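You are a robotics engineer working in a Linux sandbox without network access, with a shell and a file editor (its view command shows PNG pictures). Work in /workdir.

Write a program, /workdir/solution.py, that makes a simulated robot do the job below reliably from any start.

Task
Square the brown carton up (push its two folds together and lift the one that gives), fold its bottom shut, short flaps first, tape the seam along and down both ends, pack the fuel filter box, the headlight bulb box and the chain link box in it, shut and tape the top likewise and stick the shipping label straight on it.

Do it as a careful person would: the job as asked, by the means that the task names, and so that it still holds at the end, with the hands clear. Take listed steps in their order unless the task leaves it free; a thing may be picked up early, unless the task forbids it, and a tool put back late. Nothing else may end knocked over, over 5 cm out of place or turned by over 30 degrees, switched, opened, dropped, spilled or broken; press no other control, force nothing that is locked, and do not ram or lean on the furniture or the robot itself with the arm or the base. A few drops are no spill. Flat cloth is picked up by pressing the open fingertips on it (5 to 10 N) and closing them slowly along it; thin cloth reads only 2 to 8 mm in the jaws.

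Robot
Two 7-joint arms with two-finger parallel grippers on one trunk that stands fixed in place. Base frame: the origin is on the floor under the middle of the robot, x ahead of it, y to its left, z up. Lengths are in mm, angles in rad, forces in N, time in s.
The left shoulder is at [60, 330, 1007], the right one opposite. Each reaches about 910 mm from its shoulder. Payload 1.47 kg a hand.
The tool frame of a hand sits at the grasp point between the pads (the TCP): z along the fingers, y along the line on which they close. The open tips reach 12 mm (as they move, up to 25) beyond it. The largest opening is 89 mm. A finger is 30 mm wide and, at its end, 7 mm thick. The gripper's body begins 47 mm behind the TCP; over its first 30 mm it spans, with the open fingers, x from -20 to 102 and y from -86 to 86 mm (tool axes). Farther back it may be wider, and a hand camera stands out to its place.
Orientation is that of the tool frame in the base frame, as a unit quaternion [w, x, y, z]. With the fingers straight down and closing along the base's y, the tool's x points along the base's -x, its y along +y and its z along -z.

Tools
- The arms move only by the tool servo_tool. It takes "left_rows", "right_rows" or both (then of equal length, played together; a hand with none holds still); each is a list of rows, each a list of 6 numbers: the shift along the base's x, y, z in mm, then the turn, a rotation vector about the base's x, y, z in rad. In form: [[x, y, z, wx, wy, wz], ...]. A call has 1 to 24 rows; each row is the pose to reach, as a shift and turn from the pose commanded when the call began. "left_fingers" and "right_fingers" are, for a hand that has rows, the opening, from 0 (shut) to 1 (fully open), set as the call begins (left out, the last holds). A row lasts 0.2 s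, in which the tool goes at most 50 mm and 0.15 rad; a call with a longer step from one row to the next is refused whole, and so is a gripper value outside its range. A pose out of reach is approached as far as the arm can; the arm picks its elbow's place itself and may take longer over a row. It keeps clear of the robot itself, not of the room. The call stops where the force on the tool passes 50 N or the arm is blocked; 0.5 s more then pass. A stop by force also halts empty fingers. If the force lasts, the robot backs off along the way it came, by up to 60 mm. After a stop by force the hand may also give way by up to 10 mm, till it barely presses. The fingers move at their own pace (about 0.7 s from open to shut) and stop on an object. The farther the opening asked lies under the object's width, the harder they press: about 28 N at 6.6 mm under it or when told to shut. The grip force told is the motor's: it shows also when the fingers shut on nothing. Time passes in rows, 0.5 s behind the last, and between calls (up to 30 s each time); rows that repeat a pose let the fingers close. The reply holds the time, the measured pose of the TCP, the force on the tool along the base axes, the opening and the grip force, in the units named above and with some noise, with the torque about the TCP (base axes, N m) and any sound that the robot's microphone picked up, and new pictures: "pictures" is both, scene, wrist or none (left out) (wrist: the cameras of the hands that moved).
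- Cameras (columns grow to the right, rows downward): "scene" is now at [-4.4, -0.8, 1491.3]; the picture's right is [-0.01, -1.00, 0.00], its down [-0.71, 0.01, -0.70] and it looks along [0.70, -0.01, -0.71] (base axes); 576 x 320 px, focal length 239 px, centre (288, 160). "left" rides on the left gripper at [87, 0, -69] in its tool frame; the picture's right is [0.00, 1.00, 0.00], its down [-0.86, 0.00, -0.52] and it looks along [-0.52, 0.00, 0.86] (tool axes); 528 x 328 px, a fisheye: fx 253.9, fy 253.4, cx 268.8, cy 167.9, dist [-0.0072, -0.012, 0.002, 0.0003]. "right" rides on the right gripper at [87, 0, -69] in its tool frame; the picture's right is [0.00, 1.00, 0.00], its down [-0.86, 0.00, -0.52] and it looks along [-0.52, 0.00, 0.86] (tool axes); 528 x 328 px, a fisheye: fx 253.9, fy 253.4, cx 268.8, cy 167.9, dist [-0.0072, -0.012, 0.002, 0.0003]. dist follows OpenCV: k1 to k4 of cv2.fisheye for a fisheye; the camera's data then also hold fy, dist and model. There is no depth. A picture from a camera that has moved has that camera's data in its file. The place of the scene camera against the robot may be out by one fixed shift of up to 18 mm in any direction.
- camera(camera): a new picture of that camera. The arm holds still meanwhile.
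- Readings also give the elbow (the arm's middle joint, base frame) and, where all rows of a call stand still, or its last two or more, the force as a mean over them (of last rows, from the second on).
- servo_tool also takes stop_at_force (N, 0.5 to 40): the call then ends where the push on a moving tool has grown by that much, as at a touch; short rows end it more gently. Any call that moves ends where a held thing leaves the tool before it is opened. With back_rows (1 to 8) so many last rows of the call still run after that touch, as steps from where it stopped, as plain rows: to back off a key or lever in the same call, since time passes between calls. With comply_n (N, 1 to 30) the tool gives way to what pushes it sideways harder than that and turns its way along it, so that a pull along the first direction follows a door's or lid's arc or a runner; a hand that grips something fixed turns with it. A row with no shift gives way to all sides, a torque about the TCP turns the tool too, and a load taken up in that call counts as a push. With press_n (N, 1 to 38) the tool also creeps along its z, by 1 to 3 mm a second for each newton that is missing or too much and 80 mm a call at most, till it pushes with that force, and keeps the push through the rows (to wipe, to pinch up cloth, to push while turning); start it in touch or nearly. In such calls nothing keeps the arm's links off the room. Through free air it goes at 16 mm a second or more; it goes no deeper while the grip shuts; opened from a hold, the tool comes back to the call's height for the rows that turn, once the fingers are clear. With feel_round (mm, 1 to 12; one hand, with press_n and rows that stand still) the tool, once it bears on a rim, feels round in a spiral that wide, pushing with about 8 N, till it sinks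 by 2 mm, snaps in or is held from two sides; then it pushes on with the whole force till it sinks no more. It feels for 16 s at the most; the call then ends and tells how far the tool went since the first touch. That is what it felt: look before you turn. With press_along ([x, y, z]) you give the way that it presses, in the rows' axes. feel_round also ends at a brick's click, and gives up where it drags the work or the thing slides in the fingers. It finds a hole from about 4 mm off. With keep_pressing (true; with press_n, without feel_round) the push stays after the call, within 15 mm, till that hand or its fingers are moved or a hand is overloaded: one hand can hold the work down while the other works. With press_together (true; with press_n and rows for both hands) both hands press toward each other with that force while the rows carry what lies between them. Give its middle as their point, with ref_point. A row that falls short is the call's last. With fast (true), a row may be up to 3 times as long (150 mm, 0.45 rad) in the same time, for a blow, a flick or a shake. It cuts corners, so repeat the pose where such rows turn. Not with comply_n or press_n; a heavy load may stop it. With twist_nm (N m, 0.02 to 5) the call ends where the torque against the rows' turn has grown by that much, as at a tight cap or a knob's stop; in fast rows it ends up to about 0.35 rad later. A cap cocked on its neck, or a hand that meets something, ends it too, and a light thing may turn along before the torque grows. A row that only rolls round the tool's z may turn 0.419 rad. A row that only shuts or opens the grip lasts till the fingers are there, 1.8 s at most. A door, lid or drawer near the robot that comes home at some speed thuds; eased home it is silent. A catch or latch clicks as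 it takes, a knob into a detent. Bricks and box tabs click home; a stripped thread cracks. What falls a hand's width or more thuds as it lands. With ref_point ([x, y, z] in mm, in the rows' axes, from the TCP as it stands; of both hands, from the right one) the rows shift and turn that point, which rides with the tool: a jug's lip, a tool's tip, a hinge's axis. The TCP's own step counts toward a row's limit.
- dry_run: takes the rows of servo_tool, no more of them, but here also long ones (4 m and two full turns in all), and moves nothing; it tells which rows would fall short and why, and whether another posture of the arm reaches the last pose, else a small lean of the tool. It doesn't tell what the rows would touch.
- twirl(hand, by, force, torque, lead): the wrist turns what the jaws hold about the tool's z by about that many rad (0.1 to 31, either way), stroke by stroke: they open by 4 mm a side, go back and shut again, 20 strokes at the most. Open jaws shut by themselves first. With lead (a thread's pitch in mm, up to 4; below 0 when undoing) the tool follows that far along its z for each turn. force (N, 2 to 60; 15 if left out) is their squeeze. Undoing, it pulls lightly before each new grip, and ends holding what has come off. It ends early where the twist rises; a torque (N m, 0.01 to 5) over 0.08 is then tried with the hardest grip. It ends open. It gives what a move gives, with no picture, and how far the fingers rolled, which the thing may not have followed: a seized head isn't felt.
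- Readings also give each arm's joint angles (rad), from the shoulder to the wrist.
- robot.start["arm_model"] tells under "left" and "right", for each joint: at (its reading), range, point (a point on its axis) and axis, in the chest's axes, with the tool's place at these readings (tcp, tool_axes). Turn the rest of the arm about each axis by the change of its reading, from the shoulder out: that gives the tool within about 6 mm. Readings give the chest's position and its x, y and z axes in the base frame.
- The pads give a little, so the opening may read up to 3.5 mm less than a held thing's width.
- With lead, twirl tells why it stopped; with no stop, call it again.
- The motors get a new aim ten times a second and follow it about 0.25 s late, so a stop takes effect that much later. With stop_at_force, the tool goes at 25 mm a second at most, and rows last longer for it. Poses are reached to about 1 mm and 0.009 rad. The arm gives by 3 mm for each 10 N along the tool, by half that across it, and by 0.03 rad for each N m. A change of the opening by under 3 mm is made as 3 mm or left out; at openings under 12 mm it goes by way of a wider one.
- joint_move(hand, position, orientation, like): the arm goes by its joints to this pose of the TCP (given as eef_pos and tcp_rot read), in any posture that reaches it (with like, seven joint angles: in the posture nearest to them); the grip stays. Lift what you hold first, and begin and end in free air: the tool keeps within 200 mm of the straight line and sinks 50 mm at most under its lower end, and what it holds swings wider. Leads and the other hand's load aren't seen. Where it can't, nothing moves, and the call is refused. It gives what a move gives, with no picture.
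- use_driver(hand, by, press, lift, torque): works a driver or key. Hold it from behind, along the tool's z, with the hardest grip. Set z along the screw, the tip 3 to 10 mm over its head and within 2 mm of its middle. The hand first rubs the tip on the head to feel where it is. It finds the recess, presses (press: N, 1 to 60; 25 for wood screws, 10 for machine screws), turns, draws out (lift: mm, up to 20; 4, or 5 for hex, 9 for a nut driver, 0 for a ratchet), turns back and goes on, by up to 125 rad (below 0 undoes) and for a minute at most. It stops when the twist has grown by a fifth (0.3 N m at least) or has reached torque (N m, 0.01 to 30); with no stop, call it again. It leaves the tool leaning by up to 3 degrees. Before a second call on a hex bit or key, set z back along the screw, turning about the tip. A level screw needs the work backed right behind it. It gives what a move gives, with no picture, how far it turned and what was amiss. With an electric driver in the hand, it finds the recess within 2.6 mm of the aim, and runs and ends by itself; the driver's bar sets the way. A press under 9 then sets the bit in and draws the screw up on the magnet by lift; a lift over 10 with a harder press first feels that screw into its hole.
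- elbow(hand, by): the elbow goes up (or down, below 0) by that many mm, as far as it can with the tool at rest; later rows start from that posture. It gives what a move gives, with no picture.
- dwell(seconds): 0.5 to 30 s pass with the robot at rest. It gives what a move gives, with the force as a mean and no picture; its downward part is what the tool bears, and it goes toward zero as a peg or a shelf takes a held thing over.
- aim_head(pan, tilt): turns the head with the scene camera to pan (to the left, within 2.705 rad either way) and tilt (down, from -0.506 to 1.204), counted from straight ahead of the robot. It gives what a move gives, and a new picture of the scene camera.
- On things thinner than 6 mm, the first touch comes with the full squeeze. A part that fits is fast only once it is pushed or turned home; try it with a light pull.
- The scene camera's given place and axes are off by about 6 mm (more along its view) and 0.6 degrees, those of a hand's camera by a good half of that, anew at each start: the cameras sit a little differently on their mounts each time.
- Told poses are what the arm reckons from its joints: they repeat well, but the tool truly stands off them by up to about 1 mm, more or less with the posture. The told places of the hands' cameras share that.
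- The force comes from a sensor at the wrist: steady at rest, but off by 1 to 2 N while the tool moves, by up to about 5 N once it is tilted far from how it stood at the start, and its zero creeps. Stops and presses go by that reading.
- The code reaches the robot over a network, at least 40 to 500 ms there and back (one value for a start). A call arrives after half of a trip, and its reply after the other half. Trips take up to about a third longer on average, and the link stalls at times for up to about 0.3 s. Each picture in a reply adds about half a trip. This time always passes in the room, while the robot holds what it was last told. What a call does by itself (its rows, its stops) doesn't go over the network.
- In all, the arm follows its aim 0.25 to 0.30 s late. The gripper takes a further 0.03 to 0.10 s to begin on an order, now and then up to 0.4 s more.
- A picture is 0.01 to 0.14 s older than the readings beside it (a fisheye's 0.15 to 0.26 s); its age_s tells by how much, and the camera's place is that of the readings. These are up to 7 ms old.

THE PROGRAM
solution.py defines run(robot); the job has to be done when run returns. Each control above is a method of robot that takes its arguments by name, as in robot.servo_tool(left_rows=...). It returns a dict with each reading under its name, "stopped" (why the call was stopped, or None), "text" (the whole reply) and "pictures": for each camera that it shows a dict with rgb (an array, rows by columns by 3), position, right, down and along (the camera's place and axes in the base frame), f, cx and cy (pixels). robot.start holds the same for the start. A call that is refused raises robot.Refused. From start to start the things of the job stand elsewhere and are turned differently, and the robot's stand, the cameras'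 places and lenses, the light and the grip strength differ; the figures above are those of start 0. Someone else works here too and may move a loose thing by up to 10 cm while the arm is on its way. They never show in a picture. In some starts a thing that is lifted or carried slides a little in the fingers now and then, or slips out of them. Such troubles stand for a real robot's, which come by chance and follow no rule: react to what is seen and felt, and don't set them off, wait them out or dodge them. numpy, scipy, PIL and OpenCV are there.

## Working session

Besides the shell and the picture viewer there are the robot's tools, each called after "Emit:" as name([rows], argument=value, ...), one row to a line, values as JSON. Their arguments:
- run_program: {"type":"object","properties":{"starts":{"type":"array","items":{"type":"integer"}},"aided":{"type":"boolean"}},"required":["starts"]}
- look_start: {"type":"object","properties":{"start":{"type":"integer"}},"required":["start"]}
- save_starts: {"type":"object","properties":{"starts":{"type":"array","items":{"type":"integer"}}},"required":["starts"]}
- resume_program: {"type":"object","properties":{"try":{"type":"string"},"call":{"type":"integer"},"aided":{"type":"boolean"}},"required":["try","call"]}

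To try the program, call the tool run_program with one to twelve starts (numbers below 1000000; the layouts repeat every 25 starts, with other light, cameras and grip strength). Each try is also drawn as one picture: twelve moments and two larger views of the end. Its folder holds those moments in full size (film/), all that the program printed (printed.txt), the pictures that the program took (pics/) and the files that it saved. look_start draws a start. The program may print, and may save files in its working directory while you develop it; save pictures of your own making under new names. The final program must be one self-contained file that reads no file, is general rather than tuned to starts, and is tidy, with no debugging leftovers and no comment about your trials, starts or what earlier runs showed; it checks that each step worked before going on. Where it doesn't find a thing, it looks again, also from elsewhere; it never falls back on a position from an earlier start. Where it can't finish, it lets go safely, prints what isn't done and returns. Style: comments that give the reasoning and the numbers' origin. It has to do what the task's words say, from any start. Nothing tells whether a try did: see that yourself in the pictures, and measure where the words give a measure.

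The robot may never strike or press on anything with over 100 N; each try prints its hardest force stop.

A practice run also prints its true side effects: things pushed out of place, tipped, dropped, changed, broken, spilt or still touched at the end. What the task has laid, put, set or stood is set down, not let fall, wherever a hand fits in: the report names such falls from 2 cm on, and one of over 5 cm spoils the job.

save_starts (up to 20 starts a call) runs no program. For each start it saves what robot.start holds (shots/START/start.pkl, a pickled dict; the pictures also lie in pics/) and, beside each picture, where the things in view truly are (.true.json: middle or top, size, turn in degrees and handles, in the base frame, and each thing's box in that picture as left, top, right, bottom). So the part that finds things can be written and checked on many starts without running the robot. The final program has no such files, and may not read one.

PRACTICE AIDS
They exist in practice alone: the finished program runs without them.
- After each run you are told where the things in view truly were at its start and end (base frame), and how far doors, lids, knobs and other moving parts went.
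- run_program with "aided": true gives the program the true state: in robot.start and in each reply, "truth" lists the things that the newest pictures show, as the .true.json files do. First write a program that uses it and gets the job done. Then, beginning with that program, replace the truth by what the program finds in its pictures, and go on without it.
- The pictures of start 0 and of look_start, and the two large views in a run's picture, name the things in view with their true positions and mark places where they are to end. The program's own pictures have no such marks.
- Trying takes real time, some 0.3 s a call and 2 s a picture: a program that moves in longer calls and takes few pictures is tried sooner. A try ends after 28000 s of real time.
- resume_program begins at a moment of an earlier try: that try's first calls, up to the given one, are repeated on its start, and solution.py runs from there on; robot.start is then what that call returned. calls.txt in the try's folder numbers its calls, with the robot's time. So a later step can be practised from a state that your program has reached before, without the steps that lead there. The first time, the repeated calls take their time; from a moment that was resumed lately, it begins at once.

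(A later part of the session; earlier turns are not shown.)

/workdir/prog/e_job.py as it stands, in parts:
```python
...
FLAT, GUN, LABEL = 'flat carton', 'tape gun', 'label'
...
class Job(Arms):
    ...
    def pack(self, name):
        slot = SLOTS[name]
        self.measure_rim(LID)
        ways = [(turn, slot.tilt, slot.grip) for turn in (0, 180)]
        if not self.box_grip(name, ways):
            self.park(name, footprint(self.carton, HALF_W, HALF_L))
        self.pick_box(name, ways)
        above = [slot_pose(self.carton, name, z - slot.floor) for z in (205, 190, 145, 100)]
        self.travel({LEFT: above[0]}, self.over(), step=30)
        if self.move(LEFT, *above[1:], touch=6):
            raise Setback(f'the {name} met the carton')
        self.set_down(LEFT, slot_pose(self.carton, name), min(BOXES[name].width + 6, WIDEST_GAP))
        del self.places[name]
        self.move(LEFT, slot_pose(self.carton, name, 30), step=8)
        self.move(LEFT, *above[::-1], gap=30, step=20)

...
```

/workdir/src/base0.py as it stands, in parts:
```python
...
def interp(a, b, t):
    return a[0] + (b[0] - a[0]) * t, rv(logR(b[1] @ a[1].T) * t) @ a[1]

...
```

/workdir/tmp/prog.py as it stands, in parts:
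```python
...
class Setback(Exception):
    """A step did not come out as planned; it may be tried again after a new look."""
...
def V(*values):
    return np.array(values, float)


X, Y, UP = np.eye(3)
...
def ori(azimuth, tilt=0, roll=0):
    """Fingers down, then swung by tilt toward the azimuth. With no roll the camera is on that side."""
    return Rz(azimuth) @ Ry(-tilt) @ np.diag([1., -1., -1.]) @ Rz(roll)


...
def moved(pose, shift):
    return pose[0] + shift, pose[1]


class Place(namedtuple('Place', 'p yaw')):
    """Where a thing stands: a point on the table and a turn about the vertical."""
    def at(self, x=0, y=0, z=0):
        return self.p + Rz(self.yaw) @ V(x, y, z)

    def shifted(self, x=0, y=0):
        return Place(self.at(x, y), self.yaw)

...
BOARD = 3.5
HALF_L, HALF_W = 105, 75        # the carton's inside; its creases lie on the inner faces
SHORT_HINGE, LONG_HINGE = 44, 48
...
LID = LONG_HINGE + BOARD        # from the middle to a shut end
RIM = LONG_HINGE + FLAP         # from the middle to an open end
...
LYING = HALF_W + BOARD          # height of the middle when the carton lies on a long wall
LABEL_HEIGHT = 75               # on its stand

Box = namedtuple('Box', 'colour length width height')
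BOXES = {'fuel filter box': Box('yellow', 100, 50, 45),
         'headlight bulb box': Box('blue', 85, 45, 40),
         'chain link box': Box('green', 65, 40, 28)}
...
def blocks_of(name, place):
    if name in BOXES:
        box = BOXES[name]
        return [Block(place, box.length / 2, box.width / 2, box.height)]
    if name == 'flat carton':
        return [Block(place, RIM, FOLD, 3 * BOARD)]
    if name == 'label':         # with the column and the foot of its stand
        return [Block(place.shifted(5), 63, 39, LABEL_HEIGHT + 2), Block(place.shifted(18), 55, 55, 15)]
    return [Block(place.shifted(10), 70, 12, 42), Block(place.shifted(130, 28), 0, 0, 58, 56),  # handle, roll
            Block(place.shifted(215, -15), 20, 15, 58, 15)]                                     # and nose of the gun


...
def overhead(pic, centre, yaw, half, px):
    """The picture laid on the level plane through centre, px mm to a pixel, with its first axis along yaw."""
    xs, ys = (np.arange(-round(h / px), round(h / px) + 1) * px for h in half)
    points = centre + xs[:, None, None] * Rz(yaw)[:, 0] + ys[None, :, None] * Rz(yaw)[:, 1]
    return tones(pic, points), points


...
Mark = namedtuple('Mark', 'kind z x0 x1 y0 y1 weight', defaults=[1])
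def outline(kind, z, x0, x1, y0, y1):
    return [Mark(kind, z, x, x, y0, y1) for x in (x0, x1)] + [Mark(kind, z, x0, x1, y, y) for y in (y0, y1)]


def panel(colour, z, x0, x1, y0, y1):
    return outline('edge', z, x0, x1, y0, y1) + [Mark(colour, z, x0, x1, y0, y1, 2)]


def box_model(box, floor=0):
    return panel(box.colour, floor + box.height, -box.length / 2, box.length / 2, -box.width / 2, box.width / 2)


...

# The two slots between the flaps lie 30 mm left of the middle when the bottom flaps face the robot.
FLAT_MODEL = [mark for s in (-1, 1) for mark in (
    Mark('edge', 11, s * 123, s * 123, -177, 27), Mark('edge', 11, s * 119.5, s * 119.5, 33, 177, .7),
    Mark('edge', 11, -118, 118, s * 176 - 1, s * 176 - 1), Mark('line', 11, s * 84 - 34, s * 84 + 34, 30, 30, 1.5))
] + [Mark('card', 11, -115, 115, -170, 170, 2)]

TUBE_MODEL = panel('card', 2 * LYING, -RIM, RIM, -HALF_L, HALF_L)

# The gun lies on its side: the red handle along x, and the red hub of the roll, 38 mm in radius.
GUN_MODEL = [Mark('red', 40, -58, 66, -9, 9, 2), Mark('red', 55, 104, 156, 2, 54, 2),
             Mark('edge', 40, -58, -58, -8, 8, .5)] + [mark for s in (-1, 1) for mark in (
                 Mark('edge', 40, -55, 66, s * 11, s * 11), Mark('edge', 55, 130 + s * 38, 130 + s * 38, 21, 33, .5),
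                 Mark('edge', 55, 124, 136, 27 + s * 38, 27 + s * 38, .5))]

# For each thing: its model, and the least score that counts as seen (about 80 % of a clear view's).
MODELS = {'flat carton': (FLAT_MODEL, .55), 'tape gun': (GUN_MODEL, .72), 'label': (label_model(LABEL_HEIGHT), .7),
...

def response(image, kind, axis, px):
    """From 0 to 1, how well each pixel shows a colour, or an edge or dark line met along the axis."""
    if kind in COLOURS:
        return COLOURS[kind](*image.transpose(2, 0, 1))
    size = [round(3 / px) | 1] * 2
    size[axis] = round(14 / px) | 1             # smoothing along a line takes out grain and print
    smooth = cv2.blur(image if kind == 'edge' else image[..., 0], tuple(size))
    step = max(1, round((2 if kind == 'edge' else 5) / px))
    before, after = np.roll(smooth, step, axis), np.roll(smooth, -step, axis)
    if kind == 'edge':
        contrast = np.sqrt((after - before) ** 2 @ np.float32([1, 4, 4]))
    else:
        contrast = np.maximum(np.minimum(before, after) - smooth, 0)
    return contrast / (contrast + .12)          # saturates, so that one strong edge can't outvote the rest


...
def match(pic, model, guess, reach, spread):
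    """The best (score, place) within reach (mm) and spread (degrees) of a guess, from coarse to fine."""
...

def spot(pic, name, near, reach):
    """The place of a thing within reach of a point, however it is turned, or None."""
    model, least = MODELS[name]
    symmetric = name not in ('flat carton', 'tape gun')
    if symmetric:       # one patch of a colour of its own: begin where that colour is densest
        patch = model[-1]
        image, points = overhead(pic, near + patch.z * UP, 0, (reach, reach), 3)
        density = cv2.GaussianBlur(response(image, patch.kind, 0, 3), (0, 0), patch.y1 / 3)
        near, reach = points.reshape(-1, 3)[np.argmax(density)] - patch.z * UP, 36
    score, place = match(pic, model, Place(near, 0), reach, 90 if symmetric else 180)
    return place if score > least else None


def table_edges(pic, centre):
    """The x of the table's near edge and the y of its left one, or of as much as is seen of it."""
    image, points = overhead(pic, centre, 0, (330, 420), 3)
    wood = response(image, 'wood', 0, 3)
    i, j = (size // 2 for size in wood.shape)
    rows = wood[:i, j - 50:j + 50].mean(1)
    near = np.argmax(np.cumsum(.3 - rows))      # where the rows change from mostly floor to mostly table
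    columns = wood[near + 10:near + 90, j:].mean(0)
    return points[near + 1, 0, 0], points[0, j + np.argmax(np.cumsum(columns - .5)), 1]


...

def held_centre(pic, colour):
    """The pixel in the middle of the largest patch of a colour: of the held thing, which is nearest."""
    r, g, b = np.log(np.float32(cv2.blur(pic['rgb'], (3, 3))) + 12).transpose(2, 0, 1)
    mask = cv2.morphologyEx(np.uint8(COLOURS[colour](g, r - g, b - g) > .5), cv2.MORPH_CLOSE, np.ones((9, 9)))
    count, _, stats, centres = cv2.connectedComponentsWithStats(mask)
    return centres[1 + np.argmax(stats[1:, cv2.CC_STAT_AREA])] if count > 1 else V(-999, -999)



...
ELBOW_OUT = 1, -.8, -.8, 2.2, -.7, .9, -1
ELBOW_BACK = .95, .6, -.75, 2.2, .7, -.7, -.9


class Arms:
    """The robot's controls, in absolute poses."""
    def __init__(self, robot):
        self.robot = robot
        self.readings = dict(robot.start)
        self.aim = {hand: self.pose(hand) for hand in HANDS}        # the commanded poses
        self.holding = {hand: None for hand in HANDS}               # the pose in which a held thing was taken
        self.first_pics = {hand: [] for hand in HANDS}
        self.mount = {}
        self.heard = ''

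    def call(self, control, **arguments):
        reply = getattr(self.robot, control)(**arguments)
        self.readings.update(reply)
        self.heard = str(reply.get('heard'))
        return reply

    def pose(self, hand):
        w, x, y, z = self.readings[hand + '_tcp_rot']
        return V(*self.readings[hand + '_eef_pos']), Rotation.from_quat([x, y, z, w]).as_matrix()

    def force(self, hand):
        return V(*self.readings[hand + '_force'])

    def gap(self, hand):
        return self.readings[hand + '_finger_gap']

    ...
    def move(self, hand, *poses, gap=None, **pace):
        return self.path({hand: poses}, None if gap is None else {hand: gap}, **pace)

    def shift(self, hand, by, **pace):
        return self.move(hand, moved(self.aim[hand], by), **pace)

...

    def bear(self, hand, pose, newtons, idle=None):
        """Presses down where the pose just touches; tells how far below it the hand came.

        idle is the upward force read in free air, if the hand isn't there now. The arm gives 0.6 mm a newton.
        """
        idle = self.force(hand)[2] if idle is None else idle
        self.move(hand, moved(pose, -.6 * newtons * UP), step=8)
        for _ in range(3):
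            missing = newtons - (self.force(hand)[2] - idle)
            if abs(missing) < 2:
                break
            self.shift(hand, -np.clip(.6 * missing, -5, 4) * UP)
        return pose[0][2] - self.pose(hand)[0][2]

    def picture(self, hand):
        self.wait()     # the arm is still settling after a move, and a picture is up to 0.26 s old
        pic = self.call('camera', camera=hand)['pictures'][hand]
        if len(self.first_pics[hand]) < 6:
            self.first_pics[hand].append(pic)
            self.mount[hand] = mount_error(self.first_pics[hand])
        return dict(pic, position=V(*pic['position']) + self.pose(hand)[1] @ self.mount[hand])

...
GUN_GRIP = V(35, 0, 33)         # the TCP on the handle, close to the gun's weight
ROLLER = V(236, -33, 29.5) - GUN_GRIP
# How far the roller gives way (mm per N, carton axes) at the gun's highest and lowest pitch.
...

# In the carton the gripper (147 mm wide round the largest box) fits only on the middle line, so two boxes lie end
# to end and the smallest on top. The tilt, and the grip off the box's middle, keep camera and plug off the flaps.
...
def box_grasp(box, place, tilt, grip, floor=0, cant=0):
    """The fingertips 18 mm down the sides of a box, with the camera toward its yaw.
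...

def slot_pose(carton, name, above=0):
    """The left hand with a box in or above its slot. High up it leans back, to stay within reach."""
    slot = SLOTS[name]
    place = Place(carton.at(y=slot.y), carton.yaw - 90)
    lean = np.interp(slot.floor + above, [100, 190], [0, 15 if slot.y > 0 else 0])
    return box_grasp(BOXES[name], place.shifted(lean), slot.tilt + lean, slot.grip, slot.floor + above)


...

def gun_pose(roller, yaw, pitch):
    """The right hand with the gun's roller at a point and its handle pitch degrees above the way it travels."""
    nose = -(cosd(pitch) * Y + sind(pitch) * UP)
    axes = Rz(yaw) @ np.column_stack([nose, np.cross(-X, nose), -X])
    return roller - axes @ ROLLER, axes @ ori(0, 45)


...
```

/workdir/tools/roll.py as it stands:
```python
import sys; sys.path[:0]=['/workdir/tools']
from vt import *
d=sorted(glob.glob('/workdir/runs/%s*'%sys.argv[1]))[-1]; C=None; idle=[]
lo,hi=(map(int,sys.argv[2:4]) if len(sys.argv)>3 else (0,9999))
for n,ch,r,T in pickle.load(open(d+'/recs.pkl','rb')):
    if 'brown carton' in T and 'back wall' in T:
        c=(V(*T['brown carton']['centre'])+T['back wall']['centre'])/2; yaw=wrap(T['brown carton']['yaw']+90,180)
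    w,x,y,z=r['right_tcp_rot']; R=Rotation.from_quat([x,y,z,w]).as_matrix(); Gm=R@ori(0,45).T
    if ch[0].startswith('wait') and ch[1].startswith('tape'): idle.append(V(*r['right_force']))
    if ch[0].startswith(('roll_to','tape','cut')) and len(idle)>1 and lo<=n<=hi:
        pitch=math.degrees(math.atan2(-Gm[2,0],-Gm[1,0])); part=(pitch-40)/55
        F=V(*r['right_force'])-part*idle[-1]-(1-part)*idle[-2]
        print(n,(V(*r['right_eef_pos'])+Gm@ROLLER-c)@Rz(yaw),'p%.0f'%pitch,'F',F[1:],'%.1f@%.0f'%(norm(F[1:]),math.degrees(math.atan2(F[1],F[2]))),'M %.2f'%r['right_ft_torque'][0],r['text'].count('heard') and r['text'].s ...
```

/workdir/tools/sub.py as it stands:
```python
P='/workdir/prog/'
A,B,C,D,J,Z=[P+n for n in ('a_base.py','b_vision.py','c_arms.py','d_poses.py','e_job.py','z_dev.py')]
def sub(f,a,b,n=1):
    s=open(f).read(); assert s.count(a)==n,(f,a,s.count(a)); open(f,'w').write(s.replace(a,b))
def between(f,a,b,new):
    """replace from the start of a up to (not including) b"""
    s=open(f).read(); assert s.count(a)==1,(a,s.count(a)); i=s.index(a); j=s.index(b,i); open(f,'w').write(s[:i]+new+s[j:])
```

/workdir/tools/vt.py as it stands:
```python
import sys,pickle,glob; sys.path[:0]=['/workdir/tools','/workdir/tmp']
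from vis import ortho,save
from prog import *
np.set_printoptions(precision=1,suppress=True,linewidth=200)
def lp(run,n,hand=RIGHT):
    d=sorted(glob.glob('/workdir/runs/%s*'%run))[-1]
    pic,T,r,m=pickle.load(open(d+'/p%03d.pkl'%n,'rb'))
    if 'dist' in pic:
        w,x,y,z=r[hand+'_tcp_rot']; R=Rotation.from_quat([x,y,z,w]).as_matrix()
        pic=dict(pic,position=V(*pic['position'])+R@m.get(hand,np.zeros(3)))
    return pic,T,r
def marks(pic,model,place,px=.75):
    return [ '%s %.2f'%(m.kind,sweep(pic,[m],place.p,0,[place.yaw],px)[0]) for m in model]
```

View /workdir/tmp/m.png

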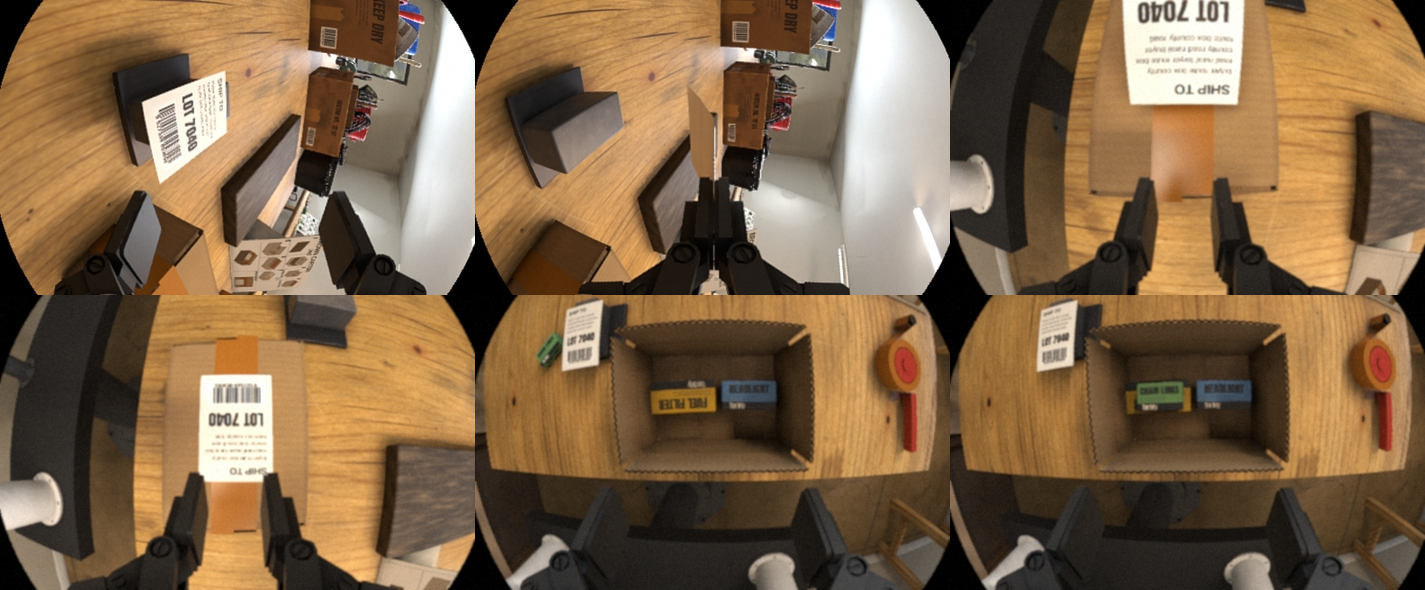

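```bash
cd /workdir && cp -r prog prog_v1 && cat > tools/ed1.py <<'EOF'
from sub import *
# ---- base
sub(A,"LABEL_HEIGHT = 75               # on its stand\n","LABEL_HEIGHT = 75               # on its stand\n\nFLAT, GUN, LABEL = 'flat carton', 'tape gun', 'label'")
sub(A,"if name == 'flat carton':","if name == FLAT:")
sub(A,"if name == 'label':         # with","if name == LABEL:           # with")
# ---- vision
between(B,"def box_model(","# The two slots",'''def box_models(box):
    """A box as it should lie, and on its side after a fall."""
    return [panel(box.colour, height, -box.length / 2, box.length / 2, -width / 2, width / 2)
            for width, height in ((box.width, box.height), (box.height, box.width))]


def label_model(height):
    return panel('white', height, -57, 57, -38, 38)


''')
between(B,"TUBE_MODEL =","# The gun lies","")
between(B,"# For each thing: its model","def response(",'''# For each loose thing: its models, and the least score that counts as seen (about 80 % of a clear view's).
MODELS = {FLAT: ([FLAT_MODEL], .55), GUN: ([GUN_MODEL], .72), LABEL: ([label_model(LABEL_HEIGHT)], .7),
          **{name: (box_models(box), .64) for name, box in BOXES.items()}}

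# The squared carton's top face, with heights from that face: the cut edges of four upright flaps; the part of two
# shut flaps and their seam that the left hand leaves free; and a shut end with the 48 mm tape along it.
RIM_MODEL = [mark for s in (-1, 1) for mark in (
    Mark('edge', -1, s * 76.75, s * 76.75, -100, 100), Mark('edge', -5, -70, 70, s * 106.75, s * 106.75))]
LID_MODEL = [Mark('edge', 0, -76, -76, -100, 20), Mark('edge', 0, 76, 76, -100, 20), Mark('line', 0, 0, 0, -100, 20),
             Mark('edge', -5, -70, 70, -106, -106), Mark('card', 0, -70, 70, -100, 20)]
TAPED_MODEL = outline('edge', -1, -76, 76, -HALF_L, HALF_L) + outline('edge', 0, -24, 24, -107, 107)[2:]

# How the carton stands as the job goes on: the heights of its middle and top, and how it is recognised.
Stance = namedtuple('Stance', 'name middle top model least distance aside', defaults=[0])
TUBE = Stance('squared up', LYING, 2 * LYING, panel('card', 0, -RIM, RIM, -HALF_L, HALF_L), .62, 300)
BOTTOM_OPEN = Stance('standing bottom up', RIM, 2 * RIM, RIM_MODEL, .62, 230)
BOTTOM_SHUT = Stance('with its bottom shut', RIM, RIM + LID, LID_MODEL, .52, 260, -90)
BOTTOM_TAPED = Stance('with its bottom taped', RIM, RIM + LID, TAPED_MODEL, .45, 260)
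ON_SIDE = Stance('on its side', LYING, 2 * LYING, panel('card', 0, -RIM, LID, -HALF_L, HALF_L), .62, 260)
TOP_OPEN = Stance('standing open', LID, LID + RIM, RIM_MODEL, .62, 230)
TOP_SHUT = Stance('with its top shut', LID, 2 * LID, LID_MODEL, .52, 260, -90)
TOP_TAPED = Stance('with its top taped', LID, 2 * LID, TAPED_MODEL, .45, 260)


''')
between(B,"def spot(","def table_edges(",'''def spot_near(pic, name, guess, reach, spread, allowance=0):
    """The place of a thing near a guess, or None. The allowance lowers the score asked of a partly hidden thing."""
    models, least = MODELS[name]
    score, place = max((match(pic, model, guess, reach, spread) for model in models), key=lambda found: found[0])
    return place if score > least - allowance else None


def spot(pic, name, near, reach):
    """The place of a thing within reach of a point, however it is turned, or None."""
    if name in (FLAT, GUN):
        return spot_near(pic, name, Place(near, 0), reach, 180)
    patch = MODELS[name][0][0][-1]      # the rest have a colour of their own: begin where that is densest
    image, points = overhead(pic, near + patch.z * UP, 0, (reach, reach), 3)
    density = cv2.GaussianBlur(response(image, patch.kind, 0, 3), (0, 0), patch.y1 / 3)
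    return spot_near(pic, name, Place(points.reshape(-1, 3)[np.argmax(density)] - patch.z * UP, 0), 36, 90)


def colour_area(pic, colour, place, half):
    """How many square mm of a level rectangle show a colour."""
    return 4 * np.sum(response(overhead(pic, *place, half, 2)[0], colour, 0, 2) > .5)


''')
s=open(B).read(); open(B,'w').write(s[:s.index("def held_centre")].rstrip()+'\n\n')
# ---- arms
sub(C,"""        self.heard = str(reply.get('heard'))
        return reply
""","""        self.heard += str(reply.get('heard'))
        for hand in HANDS:
            if self.holding[hand] and self.gap(hand) < 10:
                self.holding[hand], self.aim[hand] = None, self.pose(hand)
                raise Setback(f'the {hand} hand has lost its load')
        return reply
""")
sub(C,"        self.heard = ''\n","        self.heard = ''                                             # all sounds since it was last emptied\n")
between(C,"    def bear(","    def picture(",'''    def bear(self, hand, pose, newtons, idle=None):
        """Presses down where the pose just touches; tells how far below it the hand came.

        idle is the upward force read in free air, if the hand isn't there now.
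        """
        self.pressure[hand] = newtons + (self.force(hand)[2] if idle is None else idle)
        self.move(hand, moved(pose, -ARM_GIVE * newtons * UP), step=8)
        self.keep_bearing(hand)
        return pose[0][2] - self.pose(hand)[0][2]

    def keep_bearing(self, hand):
        for _ in range(4):
            missing = self.pressure[hand] - self.force(hand)[2]
            if abs(missing) < 2:
                break
            self.shift(hand, -np.clip(ARM_GIVE * missing, -5, 4) * UP)

''')
sub(C,"        self.mount = {}\n","        self.mount = {}\n        self.pressure = {}                                          # the upward force that a pressing hand should read\n")
sub(C,"ELBOW_BACK = .95, .6, -.75, 2.2, .7, -.7, -.9\n","ELBOW_BACK = .95, .6, -.75, 2.2, .7, -.7, -.9\n\nARM_GIVE = .6       # mm per N, of an arm pressing down with tilted fingers\n")
# ---- poses
between(D,"# In the carton the gripper","WIDEST_GAP",'''# In the carton the gripper (147 mm wide round the largest box) fits only on the middle line, so the boxes go end to
# end and on top of each other. The tilt, and the grip off the box's middle, keep camera and plug off the flaps.
Slot = namedtuple('Slot', 'y tilt grip')
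SLOTS = Slot(48, 0, 13), Slot(-53, 25, -18)
FLOOR, CEILING = 2 * BOARD, LID + SHORT_HINGE       # the inside of the shut carton, over the table
''')
between(D,"def slot_pose(","def gun_pose(",'''def slot_pose(carton, box, slot, floor):
    """The left hand with a box in or above a slot, its bottom so high. High up it leans back, to stay within reach."""
    place = Place(carton.at(y=slot.y), carton.yaw - 90)
    lean = np.interp(floor, [100, 190], [0, 15 if slot.y > 0 else 0])
    return box_grasp(box, place.shifted(lean), slot.tilt + lean, slot.grip, floor)


def gun_grasp(gun, tilt):
    return gun.at(*GUN_GRIP), ori(gun.yaw, tilt)


''')
sub(D,"axes @ ori(0, 45)","axes @ ori(0, GUN_TILT)")
sub(D,"ROLLER = V(","GUN_TILT = 45                   # of the hand on the handle; so the wrist has the range for the whole stroke\nROLLER = V(")
EOF
cd tools && python3 ed1.py && cd .. && python3 tools/roll.py 053 | head -70; grep -n 'rip\|snap' runs/053*/log.txt | cut -c1-110 | head -8;  grep -n 'set_down' runs/049*/log.txt runs/053*/log.txt runs/052_start54/log.txt | cut -d: -f3- | sed 's/ b[bt]f.* C / C /' | cut -c1-170
```

```text
142 [   0.2 -119.5  -11.8] p93 F [-4.7  0.5] 4.7@-84 M -0.90 
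143 [  -0.5 -119.    -2.7] p93 F [-4.9 -0.2] 4.9@-92 M -0.96 
144 [  -0.  -118.9    9.8] p93 F [-4.6 -0. ] 4.6@-90 M -0.99  rip
145 [  -0.3 -118.6   20.5] p93 F [-4.5 -0.2] 4.5@-93 M -0.98  rip
146 [  -0.9 -117.8   33.5] p93 F [-4.6 -0.3] 4.6@-94 M -1.07  rip
147 [  -0.3 -117.8   42.8] p93 F [-5.3 -0.1] 5.3@-91 M -1.06 
148 [  -0.6 -116.8   46.6] p91 F [-5.5 -0.1] 5.5@-91 M -1.13 
149 [   0.6 -112.8   55. ] p90 F [-3.9  4.7] 6.1@-40 M -0.71  rip
150 [   0.  -111.8   55.8] p88 F [-5.1  2.2] 5.5@-67 M -1.00 
151 [  -0.3 -109.2   59.4] p87 F [-5.4  5.3] 7.5@-46 M -1.07 
152 [  0.6 -98.1  62.8] p87 F [-1.1  7.3] 7.3@-8 M -0.14 
153 [  0.2 -96.1  62.5] p85 F [-0.2  7.1] 7.1@-1 M 0.08 
154 [ -0.1 -84.5  62.5] p85 F [-0.7  7.2] 7.3@-5 M -0.02 
155 [ -0.2 -69.8  62.7] p85 F [-0.6  7.7] 7.8@-4 M -0.06  rip
156 [  0.1 -55.3  62.4] p85 F [-0.8  7.6] 7.7@-6 M -0.03  rip
157 [ -0.6 -39.5  62.3] p85 F [-0.7  8.5] 8.6@-4 M -0.07  rip
158 [ -0.7 -25.   62.3] p85 F [-0.8  7.3] 7.4@-6 M -0.04  rip
168 [-0.7 -9.4 62.9] p82 F [0.2 2. ] 2.0@7 M 0.06 
169 [-0.9 -9.2 62.8] p82 F [-0.1  5.2] 5.2@-1 M 0.06  rip
170 [-2.4  5.6 62.7] p80 F [-0.4  7.1] 7.1@-4 M -0.13  rip
171 [-2.3 19.3 62.5] p75 F [-0.7  8.6] 8.6@-5 M -0.28 
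172 [-2.3 34.3 62.7] p67 F [-0.5  7.4] 7.5@-4 M -0.39  rip
173 [-2.9 50.2 62.3] p59 F [-0.2  6.3] 6.3@-2 M -0.36  rip
174 [-3.3 66.  62. ] p52 F [0.1 5.7] 5.7@1 M -0.32  rip
175 [-3.3 80.5 61.8] p44 F [0.5 5.2] 5.2@5 M -0.42  rip
176 [-3.5 96.7 61.4] p39 F [0.3 5.7] 5.7@3 M -0.54  rip
177 [ -3.9 107.7  61.4] p39 F [-0.3  6.3] 6.3@-3 M -0.61 
178 [ -5.3 114.9  58.3] p40 F [3.9 4.2] 5.7@43 M 0.16 
179 [ -3.4 116.6  55.2] p41 F [2.5 1.5] 2.9@59 M 0.46 
180 [ -3.  116.8  55. ] p41 F [3.7 2.1] 4.3@60 M 0.45 
181 [ -3.  116.4  55.3] p41 F [5.  3.8] 6.3@53 M 0.48 
182 [ -3.5 116.4  55.3] p41 F [5.7 5.8] 8.1@44 M 0.23 
183 [ -3.  116.8  54.9] p40 F [5.6 7.7] 9.5@36 M 0.00 
184 [ -3.  121.3  46.3] p41 F [ 4.1 -0.9] 4.2@102 M 0.81  rip
185 [ -2.5 120.6  46. ] p41 F [4.8 0.7] 4.8@82 M 0.88 
186 [ -3.2 119.9  41.5] p42 F [5.  0.5] 5.0@84 M 1.02 
187 [ -2.8 120.5  35.3] p42 F [5.  0.2] 5.0@88 M 0.93 
188 [ -2.8 120.3  27.2] p42 F [5.4 0.5] 5.4@85 M 1.00  rip
189 [ -2.5 120.3  18.1] p42 F [5.4 0.4] 5.4@86 M 0.97 
190 [ -2.7 120.3   6.4] p42 F [5.4 0.3] 5.4@87 M 0.91  rip
191 [ -2.6 120.2  -4.8] p42 F [4.9 0.5] 4.9@84 M 0.97 
192 [ -2.9 120.2 -15. ] p42 F [5.3 0.4] 5.3@86 M 0.96 
193 [ -3.1 120.6 -16.3] p47 F [ 4.4 -0.2] 4.4@92 M 0.81  snap
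194 [ -4.8 136.7 101.4] p55 F [ 0.2 -0.2] 0.3@132 M 0.20 
195 [ 79.7 -91.8 154.2] p125 F [ 0.4 -0.1] 0.4@109 M -0.23 
196 [ 128.  -141.9  211.5] p144 F [0.2 0.3] 0.3@39 M -0.33 
199 [ 267.4 -468.2  -15.1] p179 F [-0.   0.9] 0.9@-0 M -0.19 
206 [ 267.7 -468.1  -13.6] p-176 F [1.3 2.4] 2.7@28 M -0.09 
15: 133 take:877 grip  l[F -1,0,14] R[516,-677,833|F 1.0,0.2,0.3|g22]   
26: 144 roll_to:1158   l[F -1,1,14] R[444,-393,1133|F 0.1,-4.3,-4.1|g22]  heard rip 
27: 145 roll_to:1158   l[F -1,2,14] R[444,-392,1143|F 0.3,-4.2,-4.3|g22]  heard rip 
28: 146 roll_to:1158   l[F -1,2,15] R[443,-391,1156|F 0.3,-4.3,-4.4|g22]  heard rip 
31: 149 roll_to:1158   l[F -0,0,14] R[443,-376,1180|F 0.2,-3.6,0.6|g22]  heard rip 
37: 155 roll_to:1158   l[F -0,0,14] R[441,-314,1190|F 0.8,-0.3,3.7|g22]  heard rip 
38: 156 roll_to:1158   l[F 0,0,14] R[441,-299,1190|F 0.0,-0.5,3.6|g22]  heard rip 
39: 157 roll_to:1158   l[F -0,0,14] R[440,-284,1189|F -0.2,-0.4,4.5|g22]  heard rip 
. 199 set_down:867 wait    
 200 set_down:868   L[506,-144,867|F -0.2,0.0,-1.1|g50] C 582,-176,850 y-89 t90 fu 506,-131,839 y92 t0  
 201 set_down:868   L[507,-145,858|F 0.1,-0.1,0.1|g50] C 582,-176,850 y-90 t90 fu 506,-131,830 y92 t0  touch
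 202 set_down:872 grip  L[507,-145,859|F -0.2,0.0,-0.1|g52] C 583,-176,850 y-90 t90 fu 507,-131,830 y92 t0  
. 223 set_down:867 wait    
 224 set_down:868   L[508,-205,861|F 0.1,-0.2,-0.5|g44] C 583,-176,850 y-90 t90 he 508,-234,836 y-89 t0  
 225 set_down:868   L[508,-205,852|F 0.0,-0.8,0.6|g44] C 583,-176,850 y-90 t90 he 509,-234,828 y-89 t0  touch
 226 set_down:872 grip  L[508,-205,852|F -0.1,-0.1,0.0|g51]   
. 247 set_down:867 wait    
 248 set_down:868   L[507,-144,897|F -0.1,0.2,-1.2|g40] C 583,-176,850 y-90 t90 fu 507,-131,830 y92 t0 ch 507,-138,876 y-89 t0  
 249 set_down:868   L[506,-144,888|F 0.1,-0.4,0.0|g40] C 583,-176,850 y-90 t90 fu 507,-131,830 y92 t0 ch 506,-138,867 y-89 t0  touch
 250 set_down:872 grip  L[506,-144,888|F 0.2,-0.1,-0.1|g46] C 583,-176,850 y-90 t90 fu 507,-131,830 y92 t0 ch 507,-138,866 y-89 t0  
    if chain[0].startswith(('pack', 'set_down', 'park', 'take', 'carry')) or chain[1].startswith(('pack', 'set_down', 'park')): o += ''.join(' %s %s y%.0f t%.0f' % (n[:2]
. 201 set_down:886 wait  l[F 0,0,15] r[F 0,0,-4]   
 202 set_down:887   l[F -0,0,15] R[517,-678,844|F 0.8,0.6,-3.7|g22]   
 203 set_down:887   l[F 1,0,5] R[517,-678,833|F 0.4,0.5,-2.7|g22]   touch
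 204 set_down:891 grip  l[F 1,0,5] R[517,-678,833|F 0.3,0.6,0.3|g57]   
. 174 set_down:881 wait    
 175 set_down:882   R[530,-500,843|F 0.2,-0.1,-1.6|g22]   
 176 set_down:882   R[531,-501,833|F 0.3,-0.4,0.8|g22]   touch
 177 set_down:886 grip  R[530,-500,833|F 0.2,0.0,2.7|g57]   
```

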